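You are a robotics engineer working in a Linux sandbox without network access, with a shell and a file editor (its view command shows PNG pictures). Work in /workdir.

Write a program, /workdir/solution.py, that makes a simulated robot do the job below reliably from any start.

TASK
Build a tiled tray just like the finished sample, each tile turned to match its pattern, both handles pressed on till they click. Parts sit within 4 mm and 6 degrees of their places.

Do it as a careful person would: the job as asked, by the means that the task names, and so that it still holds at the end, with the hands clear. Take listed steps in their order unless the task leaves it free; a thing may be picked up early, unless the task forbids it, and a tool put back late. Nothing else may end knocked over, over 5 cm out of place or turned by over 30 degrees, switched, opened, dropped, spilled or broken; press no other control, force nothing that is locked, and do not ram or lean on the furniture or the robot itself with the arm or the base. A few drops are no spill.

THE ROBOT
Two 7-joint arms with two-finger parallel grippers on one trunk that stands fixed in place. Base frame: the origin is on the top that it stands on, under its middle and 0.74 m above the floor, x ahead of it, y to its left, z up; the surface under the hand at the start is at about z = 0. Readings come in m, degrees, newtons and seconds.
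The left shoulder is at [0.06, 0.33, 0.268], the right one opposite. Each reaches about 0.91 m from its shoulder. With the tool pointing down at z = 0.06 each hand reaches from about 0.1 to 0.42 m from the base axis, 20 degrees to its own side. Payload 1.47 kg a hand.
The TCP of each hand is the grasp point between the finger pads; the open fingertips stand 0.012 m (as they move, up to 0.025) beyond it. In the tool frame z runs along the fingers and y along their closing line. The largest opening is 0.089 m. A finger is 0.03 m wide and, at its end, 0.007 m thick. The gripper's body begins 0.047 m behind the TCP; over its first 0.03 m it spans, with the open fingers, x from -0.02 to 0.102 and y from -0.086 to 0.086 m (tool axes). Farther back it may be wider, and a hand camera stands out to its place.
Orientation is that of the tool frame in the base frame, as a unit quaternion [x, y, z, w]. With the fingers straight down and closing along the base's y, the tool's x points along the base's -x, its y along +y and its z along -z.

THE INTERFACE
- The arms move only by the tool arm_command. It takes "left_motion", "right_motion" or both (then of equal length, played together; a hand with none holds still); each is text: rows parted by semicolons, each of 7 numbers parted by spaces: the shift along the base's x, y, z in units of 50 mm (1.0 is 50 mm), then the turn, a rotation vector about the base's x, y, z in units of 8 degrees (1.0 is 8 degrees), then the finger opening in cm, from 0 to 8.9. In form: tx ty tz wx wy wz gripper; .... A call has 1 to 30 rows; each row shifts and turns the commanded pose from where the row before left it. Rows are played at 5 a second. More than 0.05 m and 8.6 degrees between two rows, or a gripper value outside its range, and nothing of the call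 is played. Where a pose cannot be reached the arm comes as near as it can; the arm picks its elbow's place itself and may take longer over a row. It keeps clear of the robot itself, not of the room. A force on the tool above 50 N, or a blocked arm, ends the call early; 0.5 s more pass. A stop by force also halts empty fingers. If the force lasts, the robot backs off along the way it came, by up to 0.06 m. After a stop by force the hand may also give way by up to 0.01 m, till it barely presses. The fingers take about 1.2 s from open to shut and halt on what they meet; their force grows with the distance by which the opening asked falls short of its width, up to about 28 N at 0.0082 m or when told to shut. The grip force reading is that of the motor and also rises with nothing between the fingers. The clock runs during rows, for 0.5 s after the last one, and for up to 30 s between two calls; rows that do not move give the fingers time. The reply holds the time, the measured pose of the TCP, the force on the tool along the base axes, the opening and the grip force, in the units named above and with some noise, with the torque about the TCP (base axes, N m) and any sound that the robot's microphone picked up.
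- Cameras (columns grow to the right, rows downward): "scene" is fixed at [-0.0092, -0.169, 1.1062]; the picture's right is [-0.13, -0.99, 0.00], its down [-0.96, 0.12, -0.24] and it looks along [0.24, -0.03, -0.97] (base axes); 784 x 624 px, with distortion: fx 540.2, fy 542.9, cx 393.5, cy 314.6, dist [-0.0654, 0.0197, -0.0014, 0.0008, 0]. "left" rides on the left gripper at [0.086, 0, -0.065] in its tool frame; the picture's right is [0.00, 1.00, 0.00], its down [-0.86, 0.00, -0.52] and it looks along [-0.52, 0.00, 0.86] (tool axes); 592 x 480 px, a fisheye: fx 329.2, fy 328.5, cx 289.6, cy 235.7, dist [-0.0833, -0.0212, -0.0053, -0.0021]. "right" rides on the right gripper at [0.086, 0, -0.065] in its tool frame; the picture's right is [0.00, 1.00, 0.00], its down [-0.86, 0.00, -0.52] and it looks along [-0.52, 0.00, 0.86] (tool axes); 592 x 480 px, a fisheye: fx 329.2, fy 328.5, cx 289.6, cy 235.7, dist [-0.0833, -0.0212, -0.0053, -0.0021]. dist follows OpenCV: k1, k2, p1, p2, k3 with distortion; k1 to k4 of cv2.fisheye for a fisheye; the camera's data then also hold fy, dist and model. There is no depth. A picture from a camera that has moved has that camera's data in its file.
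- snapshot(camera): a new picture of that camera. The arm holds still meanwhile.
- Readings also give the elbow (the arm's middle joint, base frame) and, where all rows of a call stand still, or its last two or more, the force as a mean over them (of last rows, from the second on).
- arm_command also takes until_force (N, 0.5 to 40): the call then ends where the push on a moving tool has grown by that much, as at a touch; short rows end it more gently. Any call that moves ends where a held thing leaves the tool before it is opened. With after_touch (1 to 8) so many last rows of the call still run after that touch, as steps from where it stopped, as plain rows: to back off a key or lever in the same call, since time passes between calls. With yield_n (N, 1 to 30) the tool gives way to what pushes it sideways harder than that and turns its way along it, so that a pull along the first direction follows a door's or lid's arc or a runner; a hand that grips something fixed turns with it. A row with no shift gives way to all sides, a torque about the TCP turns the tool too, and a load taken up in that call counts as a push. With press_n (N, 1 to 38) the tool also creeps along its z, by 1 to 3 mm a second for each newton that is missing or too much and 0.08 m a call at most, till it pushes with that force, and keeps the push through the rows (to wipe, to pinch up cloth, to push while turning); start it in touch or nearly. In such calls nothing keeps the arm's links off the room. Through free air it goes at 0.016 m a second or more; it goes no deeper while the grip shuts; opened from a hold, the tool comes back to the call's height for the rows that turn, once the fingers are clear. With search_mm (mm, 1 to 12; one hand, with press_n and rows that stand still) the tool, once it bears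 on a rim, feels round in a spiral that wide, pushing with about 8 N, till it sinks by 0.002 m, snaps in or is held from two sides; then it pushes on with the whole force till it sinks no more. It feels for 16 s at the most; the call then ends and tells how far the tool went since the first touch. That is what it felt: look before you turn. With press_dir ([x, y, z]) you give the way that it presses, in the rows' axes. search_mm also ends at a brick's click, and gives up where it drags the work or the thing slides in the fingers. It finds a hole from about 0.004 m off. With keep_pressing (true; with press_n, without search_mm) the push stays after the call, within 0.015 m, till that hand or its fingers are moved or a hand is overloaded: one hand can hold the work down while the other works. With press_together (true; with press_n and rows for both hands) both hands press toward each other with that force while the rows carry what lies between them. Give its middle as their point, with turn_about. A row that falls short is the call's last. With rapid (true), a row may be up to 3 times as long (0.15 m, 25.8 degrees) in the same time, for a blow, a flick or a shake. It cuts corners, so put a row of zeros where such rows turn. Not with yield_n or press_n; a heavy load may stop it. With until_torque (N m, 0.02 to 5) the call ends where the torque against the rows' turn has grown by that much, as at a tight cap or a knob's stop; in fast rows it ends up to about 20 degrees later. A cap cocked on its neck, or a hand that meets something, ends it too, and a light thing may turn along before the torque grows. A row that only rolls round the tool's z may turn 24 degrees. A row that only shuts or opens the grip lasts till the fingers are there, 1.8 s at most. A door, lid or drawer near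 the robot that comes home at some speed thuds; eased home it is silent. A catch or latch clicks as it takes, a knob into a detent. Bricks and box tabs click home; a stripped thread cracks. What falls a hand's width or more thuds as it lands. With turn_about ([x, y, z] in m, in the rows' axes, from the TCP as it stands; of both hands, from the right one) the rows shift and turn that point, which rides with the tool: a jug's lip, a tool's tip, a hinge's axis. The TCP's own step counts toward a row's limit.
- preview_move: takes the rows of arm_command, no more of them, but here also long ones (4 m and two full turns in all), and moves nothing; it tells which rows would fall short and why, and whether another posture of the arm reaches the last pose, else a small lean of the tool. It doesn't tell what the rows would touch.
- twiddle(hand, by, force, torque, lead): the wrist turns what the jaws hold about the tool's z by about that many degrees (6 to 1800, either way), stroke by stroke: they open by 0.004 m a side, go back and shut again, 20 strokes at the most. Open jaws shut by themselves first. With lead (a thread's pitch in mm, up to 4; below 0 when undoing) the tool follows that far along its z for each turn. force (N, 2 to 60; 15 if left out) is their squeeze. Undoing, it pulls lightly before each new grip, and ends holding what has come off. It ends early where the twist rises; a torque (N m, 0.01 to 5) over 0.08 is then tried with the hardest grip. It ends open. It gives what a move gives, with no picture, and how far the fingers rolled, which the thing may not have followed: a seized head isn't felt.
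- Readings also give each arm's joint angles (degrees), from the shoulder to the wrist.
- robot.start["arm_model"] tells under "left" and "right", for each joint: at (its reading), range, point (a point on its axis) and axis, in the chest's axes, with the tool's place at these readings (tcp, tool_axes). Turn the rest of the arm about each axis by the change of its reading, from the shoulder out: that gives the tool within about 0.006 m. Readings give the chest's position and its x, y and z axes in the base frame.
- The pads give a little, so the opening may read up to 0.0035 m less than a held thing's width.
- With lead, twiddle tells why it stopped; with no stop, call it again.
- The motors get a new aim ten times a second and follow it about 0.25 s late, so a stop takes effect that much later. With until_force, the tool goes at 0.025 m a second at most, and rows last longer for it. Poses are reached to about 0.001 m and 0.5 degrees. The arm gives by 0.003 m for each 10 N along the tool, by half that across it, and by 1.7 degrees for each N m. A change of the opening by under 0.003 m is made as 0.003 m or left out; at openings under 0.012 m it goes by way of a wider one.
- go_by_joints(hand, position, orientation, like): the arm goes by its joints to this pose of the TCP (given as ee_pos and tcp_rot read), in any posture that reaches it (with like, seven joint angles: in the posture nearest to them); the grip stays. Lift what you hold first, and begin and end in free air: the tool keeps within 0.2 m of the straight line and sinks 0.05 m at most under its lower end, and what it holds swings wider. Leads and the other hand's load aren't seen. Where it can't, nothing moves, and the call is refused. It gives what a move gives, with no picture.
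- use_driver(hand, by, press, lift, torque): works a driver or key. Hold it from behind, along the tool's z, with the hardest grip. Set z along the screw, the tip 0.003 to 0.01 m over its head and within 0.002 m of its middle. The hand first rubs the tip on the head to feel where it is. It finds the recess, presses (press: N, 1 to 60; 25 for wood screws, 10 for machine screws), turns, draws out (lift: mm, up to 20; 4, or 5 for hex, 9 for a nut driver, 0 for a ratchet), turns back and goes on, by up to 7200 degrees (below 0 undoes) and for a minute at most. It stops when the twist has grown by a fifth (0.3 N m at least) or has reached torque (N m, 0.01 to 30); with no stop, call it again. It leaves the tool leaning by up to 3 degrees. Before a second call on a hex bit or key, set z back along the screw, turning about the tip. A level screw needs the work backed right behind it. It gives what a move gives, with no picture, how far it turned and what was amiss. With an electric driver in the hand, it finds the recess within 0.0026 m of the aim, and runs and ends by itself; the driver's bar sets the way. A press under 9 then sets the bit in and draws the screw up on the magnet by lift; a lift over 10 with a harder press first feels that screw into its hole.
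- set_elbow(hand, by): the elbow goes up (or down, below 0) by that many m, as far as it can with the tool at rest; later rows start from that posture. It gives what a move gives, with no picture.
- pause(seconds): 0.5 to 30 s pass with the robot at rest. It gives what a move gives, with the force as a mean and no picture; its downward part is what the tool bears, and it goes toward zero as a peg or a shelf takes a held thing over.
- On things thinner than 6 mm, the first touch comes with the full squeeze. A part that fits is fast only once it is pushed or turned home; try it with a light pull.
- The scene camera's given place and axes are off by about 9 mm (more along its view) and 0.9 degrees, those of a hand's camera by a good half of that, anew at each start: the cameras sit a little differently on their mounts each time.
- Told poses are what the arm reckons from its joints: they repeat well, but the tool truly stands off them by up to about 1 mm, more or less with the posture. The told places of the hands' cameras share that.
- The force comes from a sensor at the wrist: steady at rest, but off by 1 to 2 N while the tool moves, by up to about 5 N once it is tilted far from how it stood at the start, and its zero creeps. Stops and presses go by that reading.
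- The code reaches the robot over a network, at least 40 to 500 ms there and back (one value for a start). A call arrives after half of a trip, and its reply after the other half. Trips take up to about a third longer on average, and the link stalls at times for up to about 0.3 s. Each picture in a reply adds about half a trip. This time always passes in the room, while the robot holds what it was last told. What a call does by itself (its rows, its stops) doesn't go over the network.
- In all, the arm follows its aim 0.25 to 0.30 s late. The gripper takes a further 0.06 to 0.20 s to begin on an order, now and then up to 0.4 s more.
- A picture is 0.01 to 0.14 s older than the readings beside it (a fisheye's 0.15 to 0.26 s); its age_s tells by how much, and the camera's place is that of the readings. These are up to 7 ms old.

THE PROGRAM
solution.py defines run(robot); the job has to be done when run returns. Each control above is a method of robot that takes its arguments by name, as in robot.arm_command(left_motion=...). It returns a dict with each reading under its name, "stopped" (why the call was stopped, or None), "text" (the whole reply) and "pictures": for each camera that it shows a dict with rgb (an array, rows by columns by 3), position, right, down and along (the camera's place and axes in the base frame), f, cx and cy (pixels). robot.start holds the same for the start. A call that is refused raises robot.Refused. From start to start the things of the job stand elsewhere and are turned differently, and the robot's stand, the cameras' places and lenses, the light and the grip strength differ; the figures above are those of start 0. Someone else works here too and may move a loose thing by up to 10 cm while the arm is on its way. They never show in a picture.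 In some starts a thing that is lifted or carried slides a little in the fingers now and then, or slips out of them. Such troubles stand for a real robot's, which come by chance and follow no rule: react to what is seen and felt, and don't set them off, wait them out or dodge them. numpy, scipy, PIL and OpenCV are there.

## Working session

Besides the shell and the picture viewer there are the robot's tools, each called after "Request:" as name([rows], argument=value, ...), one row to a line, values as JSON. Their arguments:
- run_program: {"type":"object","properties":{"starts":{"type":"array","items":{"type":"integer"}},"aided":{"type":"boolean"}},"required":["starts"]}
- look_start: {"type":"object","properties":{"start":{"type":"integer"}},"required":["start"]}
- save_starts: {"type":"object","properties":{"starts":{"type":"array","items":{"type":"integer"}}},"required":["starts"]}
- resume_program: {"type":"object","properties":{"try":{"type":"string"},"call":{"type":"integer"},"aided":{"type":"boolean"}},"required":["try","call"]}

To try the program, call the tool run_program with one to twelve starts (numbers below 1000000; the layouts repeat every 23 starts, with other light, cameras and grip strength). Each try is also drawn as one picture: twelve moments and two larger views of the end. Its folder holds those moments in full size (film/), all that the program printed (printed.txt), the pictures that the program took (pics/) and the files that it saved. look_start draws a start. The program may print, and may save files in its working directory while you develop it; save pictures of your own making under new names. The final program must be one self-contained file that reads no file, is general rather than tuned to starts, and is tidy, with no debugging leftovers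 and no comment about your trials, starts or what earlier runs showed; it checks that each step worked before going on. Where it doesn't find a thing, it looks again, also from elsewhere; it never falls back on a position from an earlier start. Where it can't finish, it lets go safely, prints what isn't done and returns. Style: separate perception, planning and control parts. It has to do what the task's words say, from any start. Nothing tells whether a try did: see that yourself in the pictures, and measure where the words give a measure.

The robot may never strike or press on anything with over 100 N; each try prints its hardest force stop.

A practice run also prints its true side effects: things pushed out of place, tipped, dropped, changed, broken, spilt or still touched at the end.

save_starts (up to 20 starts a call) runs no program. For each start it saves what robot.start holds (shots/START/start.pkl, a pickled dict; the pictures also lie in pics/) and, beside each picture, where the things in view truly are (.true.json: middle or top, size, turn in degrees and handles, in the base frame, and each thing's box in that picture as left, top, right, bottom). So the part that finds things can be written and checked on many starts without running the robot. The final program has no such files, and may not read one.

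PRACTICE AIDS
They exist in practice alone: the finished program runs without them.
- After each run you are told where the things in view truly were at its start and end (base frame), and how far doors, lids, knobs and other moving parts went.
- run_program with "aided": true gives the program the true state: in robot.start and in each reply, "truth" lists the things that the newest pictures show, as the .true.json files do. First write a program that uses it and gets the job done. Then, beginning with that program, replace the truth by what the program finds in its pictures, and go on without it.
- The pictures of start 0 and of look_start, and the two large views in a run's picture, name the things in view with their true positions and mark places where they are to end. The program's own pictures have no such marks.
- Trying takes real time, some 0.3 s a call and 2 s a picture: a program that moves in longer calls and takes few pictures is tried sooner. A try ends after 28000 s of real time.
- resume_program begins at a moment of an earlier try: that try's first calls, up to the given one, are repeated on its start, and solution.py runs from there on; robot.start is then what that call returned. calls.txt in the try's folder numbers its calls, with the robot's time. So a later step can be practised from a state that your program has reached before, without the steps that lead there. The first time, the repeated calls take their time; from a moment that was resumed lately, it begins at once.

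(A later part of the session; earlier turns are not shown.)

```bash
cd /workdir && ls && wc -l src/*.py && cat src/a_base.py src/b_parts.py
```

```text
__pycache__
build.sh
cal4.pkl
cam0.py
cams.pkl
dev.py
exp1.py
exp2.py
k0.py
k1.py
k2.py
lay.py
ld.py
mkworld.py
mock.py
mont.py
montage.py
o1.txt
o2.txt
pics
pins.py
pp.pkl
proto.py
replay.py
runs
sample.pkl
shots
solution.py
src
src_008
src_009
start0
t1.py
t10.py
t11.py
t12.py
t13.py
t14.py
t15.py
t16.py
t17.py
t18.py
t19.py
t2.py
t20.py
t21.py
t22.py
t23.py
t24.py
t25.py
t26.py
t27.py
t28.py
t29.py
t29b.py
t3.py
t30.py
t31.py
t32.py
t33.py
t34.py
t35.py
t36.py
t37.py
t38.py
t39.py
t4.py
t40.py
t41.py
t42.py
t43.py
t44.py
t45.py
t5.py
t6.py
t7.py
t8.py
tb.sh
view
worlds.pkl
x1.py
x2.py
xlib.py
   199 src/a_base.py
   133 src/b_parts.py
   216 src/c_see.py
   242 src/c_shape.py
   285 src/d_arm.py
   250 src/e_plan.py
   128 src/f_hand.py
   226 src/g_cell.py
   354 src/h_build.py
  2033 total
"""Builds the tiled tray: long rails, twelve tiles, short rails, two handles.

The file has five parts: geometry, what is known of the parts, perception, planning and control.
Lengths are in metres and angles in radians unless a name says otherwise. Poses are 4 x 4 matrices.
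"""
import functools
import itertools

import cv2
import numpy as np
from scipy.optimize import least_squares
from scipy.sparse.csgraph import dijkstra
from scipy.spatial.transform import Rotation

# ======================================================================================
# Geometry
# ======================================================================================

MM = 0.001
DEG = np.pi / 180
X, Y, Z = np.eye(3)


def pose(position=(0, 0, 0), rotvec=(0, 0, 0)):
    matrix = np.eye(4)
    matrix[:3, :3] = cv2.Rodrigues(np.array(rotvec, float))[0]
    matrix[:3, 3] = position
    return matrix


def shift(x=0.0, y=0.0, z=0.0):
    return pose((x, y, z))


def turn(axis, angle):
    return pose(rotvec=axis * angle)


def flat_pose(x, y, z, yaw):
    return pose((x, y, z), (0, 0, yaw))


def inverse(matrix):
    result = np.eye(4)
    result[:3, :3] = matrix[:3, :3].T
    result[:3, 3] = -matrix[:3, :3].T @ matrix[:3, 3]
    return result


def apply(matrix, points):
    return np.asarray(points, float) @ matrix[:3, :3].T + matrix[:3, 3]


def rotvec_of(matrix):
    return Rotation.from_matrix(matrix[:3, :3]).as_rotvec()


def yaw_of(matrix):
    return np.arctan2(matrix[1, 0], matrix[0, 0])


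def tilt_of(matrix):
    return np.arccos(np.clip(matrix[2, 2], -1, 1))


def wrap(angle, period=2 * np.pi):
    return (angle + period / 2) % period - period / 2


def norm(vectors):
    return np.linalg.norm(vectors, axis=-1)


def unit(vectors):
    return vectors / np.maximum(norm(vectors), 1e-12)[..., None]


def gap_between(a, b):
    """Distance and angle from pose a to pose b."""
    return norm(a[:3, 3] - b[:3, 3]), norm(rotvec_of(inverse(a) @ b))


def blend(a, b, share):
    """The pose that lies that share of the straight way from a to b."""
    result = pose(rotvec=share * rotvec_of(b @ inverse(a))) @ a
    result[:3, 3] = a[:3, 3] + share * (b[:3, 3] - a[:3, 3])
    return result


def tool_pose(position, yaw, pitch=0.0):
    """Tool pointing down with its camera facing along yaw; pitch turns the camera's gaze downward."""
    return pose(position, (0, 0, yaw)) @ turn(Y, pitch + np.pi)


def grid(xs, ys, z=0.0):
    return np.stack(np.broadcast_arrays(np.asarray(xs)[:, None], np.asarray(ys)[None, :], z), -1)


def rotations(axis, angles):
    cross = np.cross(np.eye(3), axis)
    angles = np.asarray(angles)[..., None, None]
    return np.eye(3) + np.sin(angles) * cross + (1 - np.cos(angles)) * cross @ cross


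def rotate(matrices, vectors):
    return (matrices @ np.asarray(vectors)[..., None])[..., 0]


def unrotate(matrices, vectors):
    return rotate(np.swapaxes(matrices, -1, -2), vectors)


def dot(a, b):
    return np.sum(a * b, -1)


def angle_about(axis, a, b):
    """The turn about an axis that takes a toward b."""
    return np.arctan2(dot(axis, np.cross(a, b)), dot(a, b) - dot(a, axis) * dot(b, axis))


def angles_giving(axis, a, b, product):
    """Both turns of a about an axis after which its dot product with b is as asked (nan if none)."""
    along = dot(a, axis) * dot(b, axis)
    with np.errstate(invalid="ignore", divide="ignore"):
        spread = np.arccos((product - along) / (norm(np.cross(axis, a)) * norm(np.cross(axis, b))))
    return angle_about(axis, a, b) + spread, angle_about(axis, a, b) - spread


def beads(radius, *corners, step=0.04):
    """Spheres (x, y, z, radius) strung along a polyline."""
    corners = np.array(corners, float)
    lines = [np.linspace(a, b, int(norm(b - a) / step) + 1, endpoint=False) for a, b in zip(corners, corners[1:])]
    centres = np.vstack(lines + [corners[-1:]])
    return np.c_[centres, np.full(len(centres), radius)]


def moved_spheres(matrix, spheres):
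    return np.c_[apply(matrix, spheres[:, :3]), spheres[:, 3]]


class Solid:
    """A convex prism: a counter-clockwise outline in the xy plane of a frame, drawn out along its z."""

    def __init__(self, frame, outline, length):
        outline = np.array(outline, float)
        count = len(outline)
        low, high = (apply(frame, np.c_[outline, np.full(count, z)]) for z in (-length / 2, length / 2))
        this, after = np.arange(count), np.roll(np.arange(count), -1)
        self.frame, self.half = frame, np.append(abs(outline).max(0), length / 2)
        self.corners = np.vstack([low, high])
        self.normals = np.vstack([unit(np.cross(low[after] - low, frame[:3, 2])), -frame[:3, 2], frame[:3, 2]])
        self.offsets = dot(self.normals, np.vstack([low, low[:1], high[:1]]))
        self.edges = np.stack([np.vstack([low[after], low, high]), np.vstack([high[after], low[after], high[after]])], 1)
        self.faces = np.c_[np.tile(this, 3), np.r_[after, np.full(count, count), np.full(count, count + 1)]]

    def outline(self, eye):
        """The edges that bound the solid as seen from an eye, and the outward normals of their planes of sight."""
        facing = self.normals @ eye > self.offsets
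        edges = self.edges[facing[self.faces[:, 0]] != facing[self.faces[:, 1]]]
        outward = unit(np.cross(edges[:, 0] - eye, edges[:, 1] - eye))
        return edges, outward * np.sign(outward @ (eye - self.frame[:3, 3]))[:, None]

    def overlaps(self, eye, points):
        """Whether the lines of sight through points meet the solid."""
        return ((points - eye) @ self.outline(eye)[1].T < 0).all(-1)

    def hides(self, eye, points):
        facing = self.normals @ eye > self.offsets
        behind = (points @ self.normals[facing].T < self.offsets[facing] - 0.3 * MM).all(-1)
        return behind & self.overlaps(eye, points) & facing.any()


def block(xs, ys, zs, frame=np.eye(4)):
    """A box from its extents in mm."""
    centre, size = np.mean([xs, ys, zs], 1) * MM, np.ptp([xs, ys, zs], axis=1) * MM
    return Solid(frame @ shift(*centre), np.array([(1, 1), (-1, 1), (-1, -1), (1, -1)]) * size[:2] / 2, size[2])


def circle(x, y, radius, count=16):
    angles = np.arange(count) * 2 * np.pi / count
    return np.c_[x + radius * np.cos(angles), y + radius * np.sin(angles)]


def rod(a, b, diameter):
    """A round bar between two points with the same y, in mm."""
    a, b = np.array(a) * MM, np.array(b) * MM
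    frame = pose((a + b) / 2, Y * np.arctan2(b[0] - a[0], b[2] - a[2]))
    return Solid(frame, circle(0, 0, 1.01 * diameter * MM / 2), norm(b - a))


def box_gaps(points, frames, halves):
    """Signed distances from points [..., 3] to boxes: [..., boxes]."""
    axes = frames[:, :3, :3]
    local = (points @ axes.transpose(1, 0, 2).reshape(3, -1)).reshape(*points.shape[:-1], -1, 3)
    beyond = abs(local - unrotate(axes, frames[:, :3, 3])) - halves
    return norm(np.maximum(beyond, 0)) + np.minimum(beyond.max(-1), 0)


# ======================================================================================
# The parts, the finished tray, the gripper and the bench
# ======================================================================================

BLUE, GOLD, WHITE, RED = (.04, .12, .62), (.92, .66, .14), (.92, .92, .88), (.78, .16, .08)
GREEN, ORANGE, YELLOW = (.13, .42, .17), (.88, .45, .08), (.95, .80, .22)


def petal(x, y, degrees, start, end, half_width):
    outline = [(start + (end - start) * s, half_width * w)
               for s, w in ((0, 0), (.53, 1), (.84, .85), (1, 0), (.84, -.85), (.53, -1))]
    return np.array(outline) @ rotations(Z, degrees * DEG)[:2, :2].T + (x, y)


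def stripe(x0, x1, y0=-30, y1=30):
    return np.array([(x0, y0), (x1, y0), (x1, y1), (x0, y1)], float)


def corner_pattern():
    shapes = [(BLUE, stripe(-30, 30)), (GOLD, stripe(13.4, 16.5, -30, 16.5)), (GOLD, stripe(-30, 16.5, 13.4, 16.5))]
    for degrees in (192.75, 225, 257.25):
        shapes += [(WHITE, petal(13, 13, degrees, 5.4, 39, 5.8)), (GOLD, petal(13, 13, degrees, 14.9, 30.8, 2.5))]
    return shapes + [(RED, circle(12.5, 12.5, 6, 48))]


def border_pattern():
    shapes = [(WHITE, stripe(-30, 30)), (GOLD, stripe(13.3, 30)), (BLUE, stripe(16.55, 30)),
              (GREEN, stripe(-11, 9.9, -.42, .42))]
    shapes += [(GREEN, petal(9.9, 0, 180 + degrees, 3.4, 24.75, 3.75)) for degrees in (-66, -33, 33, 66)]
    shapes += [(RED, circle(-14.05 + y, -x, 2.87, 48)) for x, y in circle(0, 0, 4.48, 5)]
    return shapes + [(GOLD, circle(-14.05, 0, 2.47, 48))]


def flower_pattern():
    shapes = [(WHITE, stripe(-30, 30)), (YELLOW, circle(25.2, 0, 49, 96)), (ORANGE, petal(25.2, 0, 180, 8.4, 44.2, 5.3))]
    for degrees, length, half_width in ((25, 38, 4.7), (50, 28.9, 3.8), (75, 25.9, 3.6)):
        shapes += [(ORANGE, petal(25.2, 0, 180 + side * degrees, 8.4, length, half_width)) for side in (1, -1)]
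    return shapes + [(colour, circle(25.2, 0, radius, 48)) for colour, radius in ((BLUE, 13), (WHITE, 7.8), (RED, 4.1))]


def painted(shapes):
    """A tile's face at two pixels a millimetre, indexed [x, y]."""
    face = np.zeros((500, 500, 3), np.float32)
    for colour, outline in shapes:
        cv2.fillPoly(face, [np.round(((outline[:, ::-1] + 25) * 10 - 0.5) * 16).astype(np.int32)], colour, shift=4)
    return cv2.resize(face, (100, 100), interpolation=cv2.INTER_AREA)


class Kind:
    """The shape and look of a sort of part, in its own frame: x along it, z up as it sits in the tray."""

    def __init__(self, name, colour, plain, shiny=(), face=None):
        self.name, self.colour, self.face = name, colour, face
        self.plain, self.solids = plain, [*plain, *shiny]
        self.corners = np.vstack([solid.corners for solid in self.solids])
        self.length, self.width, self.height = np.ptp(self.corners, axis=0)


class Part:
    def __init__(self, kind, placement):
        self.kind, self.pose = kind, placement

    def corners(self):
        return apply(self.pose, self.kind.corners)

    def resting(self, height=0.0):
        """The same part with its lowest point at a height."""
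        return Part(self.kind, shift(z=height - self.corners()[:, 2].min()) @ self.pose)


def boxes_of(parts):
    solids = [(part.pose @ solid.frame, solid.half) for part in parts for solid in part.kind.solids]
    return tuple(np.array(column) for column in zip(*solids))


def rail_kind(name, length, tongue):
    end = length / 2
    return Kind(name, "dark wood", [block((17 - end, end - 17), (-8, 8), (-10, 10)), block((-end, end), (-8, 8), tongue)])


def handle_kind():
    solids = [rod((-53, 0, 0), (53, 0, 0), 10.5)]
    for side in (1, -1):
        solids += [rod((side * x0, 0, -z0), (side * x1, 0, -z1), diameter) for x0, z0, x1, z1, diameter in (
            (51.7, -0.2, 80.6, 8.8, 10.5), (78.5, 7.5, 85, 14, 10.5), (84.5, 12, 84.5, 25, 10.5), (84.5, 24, 84.5, 40, 16))]
    return Kind("handle", "black", solids)


TILE_BLOCK = block((-25, 25), (-25, 25), (-9, 0))
CORNER, BORDER, FLOWER = TILES = [Kind(name, "glaze", [TILE_BLOCK], face=painted(shapes)) for name, shapes in (
    ("corner tile", corner_pattern()), ("border tile", border_pattern()), ("flower tile", flower_pattern()))]
LONG_RAIL, SHORT_RAIL = RAILS = rail_kind("long rail", 235, (-10, 0)), rail_kind("short rail", 185, (0, 10))
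HANDLE = handle_kind()
PIN_PLACES = [(x, y) for x in (109.5, -109.5) for y in (84.5, -84.5)]
PIN_TOP = 31 * MM
BOARD = Kind("tray bottom", "light wood", [block((-117.5, 117.5), (-92.5, 92.5), (-8, 0))],
             [rod((x, y, 0), (x, y, PIN_TOP / MM), 5) for x, y in PIN_PLACES])
TILE_ON_RACK = 17 * MM


def fingertip(opening):
    """How far the fingertips stand beyond the TCP: the fingers swing on links."""
    return np.sqrt(0.055 ** 2 - (opening / 2 - 0.009) ** 2) - 0.0293


def gripper_kind(opening):
    """The gripper in the tool frame, a little enlarged: what it hides from its camera."""
    tip, half = fingertip(opening) / MM, opening / 2 / MM
    solids = [block((-30, 44), (-46, 46), (-150, -41))]
    for side in (1, -1):
        solids += [block((-17, 17), side * np.array([half - 1.5, half + out]), (tip - back, tip - front))
                   for out, front, back in ((10, -2, 20), (14, 12, 45), (26, 34, 60), (44, 48, 90))]
    return Kind("gripper", "black", solids)


# The bench, in a frame under the middle of the tile rack's width.
RACK_X = 0.33
BENCH_TOP = np.array([(-0.1, -0.865), (0.74, 0.17)])
RACK = Kind("rack", "light wood", [block((168, 490), (y - 16, y + 16), (0, 8)) for y in (-86, 0, 86)]
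            + [block((325, 334), (-86, 86), (0, 8))])
SAMPLE = shift(0.606, -0.295, 0.1225) @ turn(Y, -55 * DEG) @ turn(Z, 90 * DEG)
FIXTURES = Kind("fixtures", "", [
    block((765, 1000), (-1200, 1500), (0, 1500)),    # back wall
    block((-600, 1000), (-1200, -890), (0, 1500)),   # side wall
    block((518, 690), (-432, -158), (0, 44)),        # the sample's stand
    block((-119, 119), (-94, 94), (-60, 21), SAMPLE),
    *(block((x - 8, x + 8), (-half, half), (20, top), SAMPLE) for x in (109.5, -109.5) for half, top in ((92, 54), (60, 66))),
    block((160, 480), (180, 500), (0, 55)),          # a board with food
    block((100, 750), (500, 1500), (0, 170)),        # a pot and more beside it
    block((560, 750), (380, 1500), (0, 300))])       # a sign
PEDESTALS = Kind("arm bases and mast", "", [rod((x, y, 0), (x, y, height), diameter) for x, y, height, diameter in (
    (60, 330, 330, 100), (60, -330, 330, 100), (0, 0, 110, 100))])
```

```bash
cd /workdir && cat src/c_see.py src/c_shape.py
```

```text
# ======================================================================================
# Perception: pictures, tiles and the cameras' mounts
# ======================================================================================

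NOMINAL_MOUNT = shift(.08625, 0, -.0647) @ turn(Y, -31.13 * DEG) @ turn(Z, 90 * DEG)
TILE_GRID = grid(np.arange(100) - 49.5, np.arange(100) - 49.5) * 0.5 * MM


class Camera:
    """What is learnt of a hand's camera: how it sits on the tool, and the colour in which it shows the bench."""

    def __init__(self):
        self.mount = NOMINAL_MOUNT
        self.white = np.ones(3, np.float32)
        self.calibrated = False


class View:
    """A picture of a hand's fisheye camera, with the pose of the tool when it was taken."""

    def __init__(self, picture, camera, position, opening):
        self.picture, self.camera, self.focal = picture, camera, picture["f"]
        self.rgb = picture["rgb"].astype(np.float32) / 255
        axes = Rotation.from_matrix(np.array([picture["right"], picture["down"], picture["along"]]).T).as_matrix()
        self.tool = shift(*position)
        self.tool[:3, :3] = axes @ NOMINAL_MOUNT[:3, :3].T
        self.gripper = Part(gripper_kind(opening), self.tool)

    @property
    def eye(self):
        return (self.tool @ self.camera.mount)[:3, 3]

    def project(self, points, mount=None):
        local = apply(inverse(self.tool @ (self.camera.mount if mount is None else mount)), points)
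        radius = norm(local[..., :2]) + 1e-12
        angle = np.minimum(np.arctan2(radius, local[..., 2]), 1.2)
        scale = angle * np.polyval([*self.picture["dist"][::-1], 1], angle ** 2) / radius
        lens = self.picture
        return local[..., :2] * scale[..., None] * (lens["f"], lens["fy"]) + (lens["cx"], lens["cy"])

    def colours_at(self, pixels):
        """Colours at a 2-D array of pixels, relative to the bench's colour."""
        rgb = cv2.remap(self.rgb, np.float32(pixels), None, cv2.INTER_LINEAR, borderMode=cv2.BORDER_REPLICATE)
        return rgb / self.camera.white

    def colours(self, points):
        return self.colours_at(self.project(points))

    def sees(self, points, others=()):
        """Whether points lie in the picture, hidden neither by the gripper nor by other parts."""
        pixels = self.project(points)
        height, width = self.rgb.shape[:2]
        seen = ((pixels > 4) & (pixels < (width - 5, height - 5))).all(-1)
        seen &= norm(pixels - (self.picture["cx"], self.picture["cy"])) < 0.87 * self.focal
        for part in (self.gripper, *others):
            if seen.any():
                seen[seen] = ~hidden_by(part, self.eye, points[seen])
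        return seen


def hidden_by(part, eye, points):
    eye, points = apply(inverse(part.pose), eye), apply(inverse(part.pose), points)
    low, high = np.minimum(points.min(0), eye), np.maximum(points.max(0), eye)
    hidden = np.zeros(len(points), bool)
    for solid in part.kind.solids:
        if (solid.corners.min(0) < high).all() and (solid.corners.max(0) > low).all():
            hidden |= solid.hides(eye, points)
    return hidden


class Doubt:
    """How far a pose may be off: standard deviations along and about the axes of a frame."""

    def __init__(self, shifts_mm, turns_degrees, frame=None):
        self.spread = np.r_[np.array(shifts_mm) * MM, np.array(turns_degrees) * DEG]
        self.frame = frame

    def frame_for(self, part):
        return flat_pose(*part.pose[:3, 3], yaw_of(part.pose)) if self.frame is None else self.frame

    def motions(self, frame, points):
        """How points move for each of the six unknowns, taken in standard deviations: [n, 6, 3]."""
        axes = frame[:3, :3].T
        turns = np.cross(axes, (points - frame[:3, 3])[:, None])
        return np.concatenate([np.broadcast_to(axes, turns.shape), turns], 1) * self.spread[:, None]

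    def change(self, frame, unknowns):
        step = unknowns * self.spread
        return frame @ pose(step[:3], step[3:]) @ inverse(frame)


def flat_doubt(shift_mm, turn_degrees):
    """For a thing that lies level at a known height."""
    return Doubt((shift_mm, shift_mm, 0.4), (0.1, 0.1, turn_degrees))


def fit_tile(view, tile, doubt, others=()):
    """Moves a tile till its pattern matches the picture. Gives the tile and how well it matches."""
    frame, start, placement, unknowns = doubt.frame_for(tile), tile.pose, tile.pose, np.zeros(6)
    for blur in (6, 4, 2.5, 1.5, 1.2, 1.2):
        points = apply(placement, TILE_GRID)
        seen = np.kron(view.sees(points[2::4, 2::4], others), np.ones((4, 4), np.uint8))
        seen = cv2.erode(seen, np.ones((5, 5)), borderValue=0, iterations=2)[::2, ::2] > 0
        if seen.mean() < 0.35 or (view.eye - placement[:3, 3]) @ placement[:3, 2] < 0:
            return tile, 0.0
        pixel = norm(view.eye - placement[:3, 3]) / view.focal / (0.5 * MM)
        face = cv2.GaussianBlur(tile.kind.face, (0, 0), np.hypot(0.9 * pixel, blur), borderType=cv2.BORDER_REPLICATE)
        shown = cv2.GaussianBlur(view.colours(points), (0, 0), blur, borderType=cv2.BORDER_REPLICATE)[::2, ::2][seen]
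        points, expected = points[::2, ::2][seen], face[::2, ::2][seen]
        x, y = TILE_GRID[::2, ::2][seen][:, :2].T * 40
        shading = np.c_[x * 0 + 1, x, y, x * x, x * y, y * y]
        # Glare on the glaze veils the pattern, so its strength may vary over the tile.
        tinted = expected @ np.linalg.lstsq(np.c_[expected, shading], shown, rcond=None)[0][:3]
        terms = np.c_[expected, shading, tinted.mean(1)[:, None] * shading[:, 1:3]]
        solve = np.linalg.pinv(terms)
        tint = solve @ shown
        rest = shown - terms @ tint
        slopes = np.stack([g[::2, ::2][seen] @ tint[:3] for g in np.gradient(face, 0.5 * MM, axis=(0, 1))], 1)
        motions, sight = doubt.motions(frame, points) @ placement[:3, :3], (points - view.eye) @ placement[:3, :3]
        slides = motions[..., :2] - motions[..., 2:] * (sight[:, :2] / sight[:, 2:])[:, None]
        effects = -(slides @ slopes).reshape(len(points), -1)
        effects = (effects - terms @ (solve @ effects)).reshape(-1, 6, 3).transpose(1, 0, 2).reshape(6, -1)
        noise = 40 * rest.var() + 1e-6
        unknowns += np.linalg.solve(effects @ effects.T / noise + np.eye(6), effects @ rest.ravel() / noise - unknowns)
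        placement = doubt.change(frame, unknowns) @ start
    return Part(tile.kind, placement), likeness(shown, expected, shading)


def likeness(shown, expected, shading):
    """The lower of the correlations in brightness and in hue, once smooth shading is taken out of both."""
    mix = np.array([[.33, .33, .33], [.7, -.7, 0], [.4, .4, -.8]]).T
    shown, expected = ((c - shading @ np.linalg.lstsq(shading, c, rcond=None)[0]) @ mix for c in (shown, expected))
    return min(np.sum(a * b) / np.sqrt((np.sum(a * a) + 1e-4 * len(a)) * np.sum(b * b))
               for a, b in ((shown[:, :1], expected[:, :1]), (shown[:, 1:], expected[:, 1:])))


def tile_guesses(view, centre, reach, kinds):
    """Tiles whose pattern roughly shows within reach of a point, at that point's height; the likeliest first."""
    step = 2.5 * MM
    count = int((reach + 0.03) / step)
    fine = (np.arange(-2 * count, 2 * count) + 0.5) * step / 2
    faces = [(kind, quarter, np.ascontiguousarray(np.rot90(cv2.resize(kind.face[5:-5, 5:-5], (18, 18),
              interpolation=cv2.INTER_AREA), quarter))) for kind in kinds for quarter in range(4)]
    guesses = []
    for yaw in np.arange(0, 90, 11.25) * DEG:
        frame = flat_pose(*centre, yaw)
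        plane = view.colours(apply(frame, grid(fine, fine)))
        plane = cv2.resize(plane, None, fx=0.5, fy=0.5, interpolation=cv2.INTER_AREA)
        scores = np.array([cv2.matchTemplate(plane, face, cv2.TM_CCOEFF_NORMED) for _, _, face in faces])
        best = scores.max(0)
        for i, j in np.argwhere((best > 0.45) & (best == cv2.dilate(best, np.ones((9, 9))))):
            kind, quarter, _ = faces[scores[:, i, j].argmax()]
            place = frame @ flat_pose((i + 9 - count) * step, (j + 9 - count) * step, 0, quarter * np.pi / 2)
            if norm(place[:3, 3] - centre) < reach:
                guesses.append((best[i, j], Part(kind, place)))
    return apart([tile for _, tile in sorted(guesses, key=lambda guess: -guess[0])], 0.015)


def apart(parts, distance):
    """The parts that keep a distance from all kept before them."""
    kept = []
    for part in parts:
        if all(norm(part.pose[:2, 3] - other.pose[:2, 3]) > distance for other in kept):
            kept.append(part)
    return kept


GOOD_TILE_MATCH = 0.78


def find_tiles(view, centre, reach, kinds=TILES, doubt=flat_doubt(5, 10), others=()):
    fits = [fit_tile(view, guess, doubt, others) for guess in tile_guesses(view, centre, reach, kinds)]
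    return apart([tile for tile, match in sorted(fits, key=lambda fit: -fit[1]) if match > GOOD_TILE_MATCH], 0.04)


def calibrate(camera, views, centre):
    """Finds the mount for which the tiles about a point of the rack lie in the same places in all views."""
    sightings = []
    for view in views:
        sightings += [(view, tile) for tile in find_tiles(view, centre, 0.17)]
    for _ in range(2):
        tiles = apart([tile for _, tile in sightings], 0.04)
        places = np.array([tile.pose[:3, 3] for tile in tiles])
        owners = [norm(places - tile.pose[:3, 3]).argmin() for _, tile in sightings]
        pixels = [view.project(tile.pose[:3, 3]) for view, tile in sightings]

        def mount_of(unknowns):
            return NOMINAL_MOUNT @ pose(unknowns[:3], unknowns[3:6])

        def misses(unknowns):
            mount = mount_of(unknowns)
            points = np.c_[unknowns[7:].reshape(-1, 2), np.full(len(tiles), TILE_ON_RACK + unknowns[6])]
            seen = {view: view.project(points, mount) for view in views}
            errors = [seen[view][owner] - pixel for (view, _), owner, pixel in zip(sightings, owners, pixels)]
            return np.r_[np.ravel(errors), unknowns[:7] / np.array([.02, .02, .02, .04, .04, .04, .001])]

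        found = least_squares(misses, np.r_[np.zeros(7), places[:, :2].ravel()], x_scale=MM, loss="soft_l1", f_scale=0.4)
        camera.mount = mount_of(found.x)
        errors = norm(found.fun[:-7].reshape(-1, 2))
        places[:, :2], places[:, 2] = found.x[7:].reshape(-1, 2), TILE_ON_RACK
        fits = [(view, *fit_tile(view, Part(tile.kind, flat_pose(*places[owner], yaw_of(tile.pose))), flat_doubt(2, 3)))
                for (view, tile), owner, error in zip(sightings, owners, errors) if error < 3]
        sightings = [(view, tile) for view, tile, match in fits if match > GOOD_TILE_MATCH]
    camera.calibrated = len({view for view, _ in sightings}) >= 4 and len(sightings) >= 12 and np.median(errors) < 0.8


def bench_colour(views):
    """The commonest bright colour of the bench's top."""
    samples = []
    for view in views:
        points = grid(np.arange(0.1, 0.72, 0.01), view.eye[1] + np.arange(-0.3, 0.3, 0.01))
        samples.append((view.colours(points) * view.camera.white)[view.sees(points)])
    samples = np.vstack(samples)
    return np.median(samples[samples.sum(1) > np.quantile(samples.sum(1), 0.45)], axis=0)


# ======================================================================================
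# Perception: wooden parts and handles, by their outlines
# ======================================================================================

def colour_level(colour, rgb):
    """Rises by about 1 from the bench into a part of that colour, and is above 0 only within one."""
    redness = np.log((rgb[..., 0] + 0.03) / (rgb[..., 1] + 0.03))
    if colour == "black":
        return np.minimum(np.log(0.36 / (rgb.max(-1) + 0.03)) / 0.6, (0.45 - redness) / 0.12)
    return np.minimum((redness - (0.3 if colour == "dark wood" else 0.12)) / 0.16, 2.2)


def outline_points(view, part, fellows, others):
    """Points on a part's outline that a view shows against something unlike it; its fellows move with it.

    Gives them with their outward normals, with whether the bare bench shows beside them, and with whether
    it would show on both sides if the part and its fellows were not there.
    """
    eye = apply(inverse(part.pose), view.eye)
    edges, normals = (np.concatenate(found) for found in zip(*(solid.outline(eye) for solid in part.kind.plain)))
    spans = norm(unit(edges[:, 0] - eye) - unit(edges[:, 1] - eye)) * view.focal
    counts = np.ceil((spans - 2.5) / 6).astype(int)
    shares = np.array([(step + 0.5) / count for count in counts for step in range(count)])[:, None]
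    edges, normals = np.repeat(edges, counts, 0), np.repeat(normals, counts, 0) @ part.pose[:3, :3].T
    points = apply(part.pose, edges[:, 0] + shares * (edges[:, 1] - edges[:, 0]))
    beside, within = (points + normals * pixels * norm(points - view.eye)[:, None] / view.focal for pixels in (2.5, -3))
    ground, under = (view.eye + (spots - view.eye) * (view.eye[2] + 3 * MM) / np.maximum(view.eye[2] - spots[:, 2:], 0.01)
                     for spots in (beside, within))
    rest = [other for other in fellows + others if other is not part]
    keep = view.sees(beside, rest) & view.sees(ground, [part] + [o for o in rest if o.kind.colour == part.kind.colour])
    on_bench = view.sees(ground[keep], rest)
    return points[keep], normals[keep], on_bench, on_bench & view.sees(under[keep], others)


class Profiles:
    """The pictures across the expected outlines of some parts, from inside to outside.

    Offsets count in pixels, or in strides of a given length where the pixels are finer.
    """

    def __init__(self, views, parts, others, doubt, frame, reach, stride):
        self.offsets = np.arange(-2 * reach - 9, 2 * reach + 10) / 2
        outlines = [(view, part, *outline_points(view, part, parts, others)) for view in views for part in parts]
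        rows = [self._sample(*outline, doubt, frame, stride) for outline in outlines if len(outline[2])]
        self.count = sum(len(row[0]) for row in rows)
        if rows:
            self.effects, self.steps, self.slopes, self.noise, self.weights = (np.concatenate(column) for column in zip(*rows))

    def _sample(self, view, part, points, normals, on_bench, telling, doubt, frame, stride):
        pixels = view.project(points)
        along = unit(view.project(points + 0.1 * MM * np.cross(normals, unit(points - view.eye))) - pixels)
        across = along[:, ::-1] * (1, -1)
        gain = dot(view.project(points + 0.1 * MM * normals) - pixels, across) / (0.1 * MM)
        strides = np.sign(gain) * np.maximum(abs(gain) * stride, 1)
        across, gain = across * strides[:, None], gain / strides
        lines = pixels[:, None] + self.offsets[:, None] * across[:, None]
        rgb = np.mean([view.colours_at(lines + aside * along[:, None]) for aside in (-1.2, 0, 1.2)], 0)
        level = colour_level(part.kind.colour, rgb)
        if part.kind in RAILS:      # with a sheen on it, dark wood is as pale as light wood
            level[on_bench] = colour_level("light wood", rgb)[on_bench]
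        inside, outside = np.roll(level, 4, 1), np.roll(level, -4, 1)
        steps = np.clip(inside - outside, 0, 1) * np.clip(1 + 2 * np.maximum(inside, np.roll(level, 9, 1)), 0, 1)
        steps[:, :9] = steps[:, -4:] = 0
        effects = dot(doubt.motions(frame, points), normals[:, None]) * gain[:, None]
        noise = np.where(normals[:, 2] < -0.05, 2.0, 0.5)   # an edge that faces downward borders on its own shadow
        return effects, steps, norm(np.gradient(rgb ** 2.2, axis=1)), noise, np.where(telling, 1, 0.15)

    def search(self, unknowns, scale):
        """The change of the unknowns, among random ones, that puts most of the outline on a step in colour."""
        tries = np.random.default_rng(0).normal(size=(2500, 6)) * scale * np.linspace(0, 1.6, 2500)[:, None] ** 0.5
        blur = 0.5 + 0.15 * scale * np.sqrt(np.mean(np.sum(self.effects ** 2, 1)))
        steps = cv2.GaussianBlur(self.steps * np.clip(self.slopes / 0.1, 0.1, 1), (0, 1), 2 * blur).ravel()
        width = len(self.offsets)
        columns = np.clip(np.round(2 * tries @ self.effects.T) + width // 2, 0, width - 1).astype(int)
        support = steps[columns + np.arange(self.count) * width] @ self.leverage().sum(1)
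        return tries[np.argmax(support * (1 - 0.01 * np.sum((tries + unknowns) ** 2, 1)))]

    def leverage(self):
        """Each point's share in fixing each of the unknowns that matter."""
        squares = self.effects ** 2
        squares = squares[:, squares.max(0) > 0.15 * np.median(np.sort(squares.max(0))[-3:])] * self.weights[:, None]
        return squares / squares.sum(0)

    def refine(self, unknowns):
        """The change of the unknowns that puts the outline on the sharpest edges nearby."""
        evidence = self.slopes * self.steps * np.exp(-(self.offsets / 3) ** 2)
        rows, peak = np.arange(self.count), np.clip(evidence.argmax(1), 1, len(self.offsets) - 2)
        before, top, after = (self.slopes[rows, peak + k] for k in (-1, 0, 1))
        found = self.offsets[peak] + np.clip((after - before) / (4 * np.maximum(2 * top - before - after, 1e-6)), -.4, .4)
        trust, change = self.weights * self.steps[rows, peak] * np.minimum(top / 0.06, 1) / self.noise ** 2 / 4, np.zeros(6)
        for scale in (4, 2, 1, 1):
            weights = trust / (1 + ((found - self.effects @ change) / (scale * self.noise)) ** 2)
            weighted = self.effects.T * weights
            change = np.linalg.solve(weighted @ self.effects + np.eye(6), weighted @ found - unknowns)
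        return change

    def match(self):
        """The share of the outline that lies on a step in colour, for the unknown that is worst supported."""
        hits = self.steps[:, abs(self.offsets) <= 1].max(1)
        return (hits @ self.leverage()).min()


def fit_outlines(views, parts, doubt, others=()):
    """Moves some parts as one till their outlines match the pictures. Gives the change and how well they match."""
    frame, coarse = doubt.frame_for(parts[0]), 0.7 * MM
    others = [other for other in others if other not in parts]

    def fit(searches):
        unknowns = np.zeros(6)
        for scale, stride in [(scale, coarse) for scale in searches] + [(0, coarse), (0, 0), (0, 0), (None, coarse)]:
            change = doubt.change(frame, unknowns)
            moved = [Part(part.kind, change @ part.pose) for part in parts]
            profiles = Profiles(views, moved, others, doubt, frame, int(50 * (scale or 0)) + 3, stride)
            if profiles.count < 15:
                return np.eye(4), 0.0
            if scale is None:
                return change, profiles.match()
            unknowns += profiles.search(unknowns, scale) if scale else profiles.refine(unknowns)

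    near = fit(())
    if near[1] > 0.88:
        return near
    far = fit((1, 0.7, 0.25))
    return far if far[1] > near[1] + 0.03 else near


def footprint_guesses(views, model, area, others, count):
    """Where a resting part's footprint stands out in its colour, within an area of the bench; the likeliest first."""
    step, half = 3 * MM, 52
    points = grid(*(np.arange(low - half * step, high + half * step, step) for low, high in area.T), model.pose[2, 3])
    shown, seen = 0, 0.2
    for view in views:
        ground = (view.eye + (points - view.eye) * view.eye[2] / (view.eye[2] - model.pose[2, 3]))[..., :2]
        sees = cv2.resize(np.float32(view.sees(points[1::3, 1::3], others)), points.shape[1::-1])
        sees *= ((ground > area[0]) & (ground < area[1])).all(-1)
        shown = shown + sees * np.clip(0.3 + colour_level(model.kind.colour, view.colours(points)), 0, 1)
        seen = seen + sees
    shown = np.float32(shown / seen)
    models, scores = [Part(model.kind, turn(Z, yaw) @ model.pose) for yaw in np.arange(0, 360, 4) * DEG], []
    for turned in models:
        inside = np.zeros((2 * half + 1, 2 * half + 1), np.float32)
        for solid in turned.kind.plain:
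            hull = cv2.convexHull(np.int32((apply(turned.pose, solid.corners)[:, 1::-1] / step + half) * 16))
            cv2.fillConvexPoly(inside, hull, 1, shift=4)
        inside = cv2.erode(inside, np.ones((2, 2)))
        around = cv2.dilate(inside, np.ones((9, 9))) - cv2.dilate(inside, np.ones((5, 5)))
        scores.append(cv2.matchTemplate(shown, inside / inside.sum() - around / around.sum(), cv2.TM_CCORR))
    scores, points = np.array(scores), points[half:-half, half:-half]
    best = scores.max(0)
    peaks = np.argwhere((best > 0.2) & (best == cv2.dilate(best, np.ones((7, 7)))))
    return [Part(model.kind, shift(*points[i, j, :2]) @ models[scores[:, i, j].argmax()].pose)
            for i, j in sorted(peaks, key=lambda peak: -best[tuple(peak)])[:count]]


# ======================================================================================
# Perception: any loose part
# ======================================================================================

ANY_LIE = Doubt((3, 3, 3), (4, 2.5, 2))


def rolls_of(kind):
    """The turns about its length in which a part can rest, the usual ones first."""
    return np.array((0, 87, -87) if kind is HANDLE else (0, 90, -90, 180) if kind in RAILS else (0,)) * DEG


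def good_match(kind):
    return {"glaze": GOOD_TILE_MATCH, "black": 0.6}.get(kind.colour, 0.7)


def fit_part(views, part, doubt, others):
    """Moves a part till it matches the pictures. Gives a new part and how well it matches."""
    others = [other for other in others if other is not part]
    if part.kind in TILES:
        return max((fit_tile(view, part, doubt, others) for view in views), key=lambda fit: fit[1])
    change, match = fit_outlines(views, [part], doubt, others)
    return Part(part.kind, change @ part.pose), match


def levels_under(part, others):
    """The heights of the level tops that a part may rest on."""
    tops = [(other, apply(other.pose, other.kind.plain[0].corners)[:, 2].max())
            for other in others if other.kind in (RACK, BOARD, *TILES)]
    return [0.0] + [top for other, top in tops if box_gaps(np.append(part.pose[:2, 3], top), *boxes_of([other])).min() < 0.015]


def fit_loose(views, part, others):
    """Fits a part in any lie, but takes it to rest flat where that suits the pictures as well."""
    others = [other for other in others if other is not part]
    free, match = fit_part(views, part, ANY_LIE, others)
    level = flat_pose(*free.pose[:3, 3], yaw_of(free.pose))
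    flat = min((Part(part.kind, level @ turn(X, roll)).resting(height)
                for roll in rolls_of(part.kind) for height in levels_under(free, others)),
               key=lambda model: np.ptp(model.corners() - free.corners(), axis=0).max() + gap_between(model.pose, free.pose)[0])
    if abs(flat.corners() - free.corners()).max() < (5 if part.kind in TILES else 10) * MM:
        flat, flat_match = fit_part(views, flat, flat_doubt(2, 1.5), others)
        if flat_match > match - 0.1:
            return flat, flat_match
    return free, match


def find_shapes(views, kind, wanted, area, others):
    """Up to so many rails, handles or bottoms. Unusual lies are tried only if some are still missing."""
    found, rolls = [], rolls_of(kind)
    for tried, height in ((rolls[:2 if kind is HANDLE else 1], 0), (rolls, 0), (rolls, 8 * MM), (rolls, 20 * MM)):
        if len(found) == wanted:
            break
        fits = [fit_loose(views, guess, others + found) if height else fit_part(views, guess, flat_doubt(4, 2.5), others + found)
                for roll in tried
                for guess in footprint_guesses(views, Part(kind, turn(X, roll)).resting(height), area, others + found, 3 * wanted + 1)]
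        for part, match in sorted(fits, key=lambda fit: -fit[1]):
            if match > good_match(kind) + 0.05 and len(found) < wanted and not any(meet(part, other) for other in others + found):
                found.append(part)
    return found


def meet(a, b):
    """Whether two parts would take up the same room."""
    return any(box_gaps(one.pose[None, :3, 3], *boxes_of([other])).min() < MM for one, other in ((a, b), (b, a)))


def all_tiles(views, others):
    """The twelve tiles or as many as the pictures show, wherever they lie."""
    fits, tiles = [], []
    for view in views:
        for guess in tile_guesses(view, np.append(view.eye[:2], TILE_ON_RACK), 0.3, TILES):
            if all(norm(guess.pose[:2, 3] - tile.pose[:2, 3]) > 0.02 for tile, match in fits if match > 0.9):
                rough, match = fit_tile(view, guess, Doubt((5, 5, 4), (3, 3, 10)), others)
                fits += [fit_loose([view], rough, others)] if match > GOOD_TILE_MATCH else []
        tiles = apart([tile for tile, match in sorted(fits, key=lambda fit: -fit[1]) if match > GOOD_TILE_MATCH], 0.03)
        if len(tiles) >= 12:
            break
    return tiles


def rack_middle(tiles):
    """The y of the middle one of the rack's three slats, from the tiles on them."""
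    ys = np.array([tile.pose[1, 3] for tile in tiles])
    slats = np.round((ys - np.median(ys)) / 0.085)
    return np.median(ys - 0.085 * slats)
```

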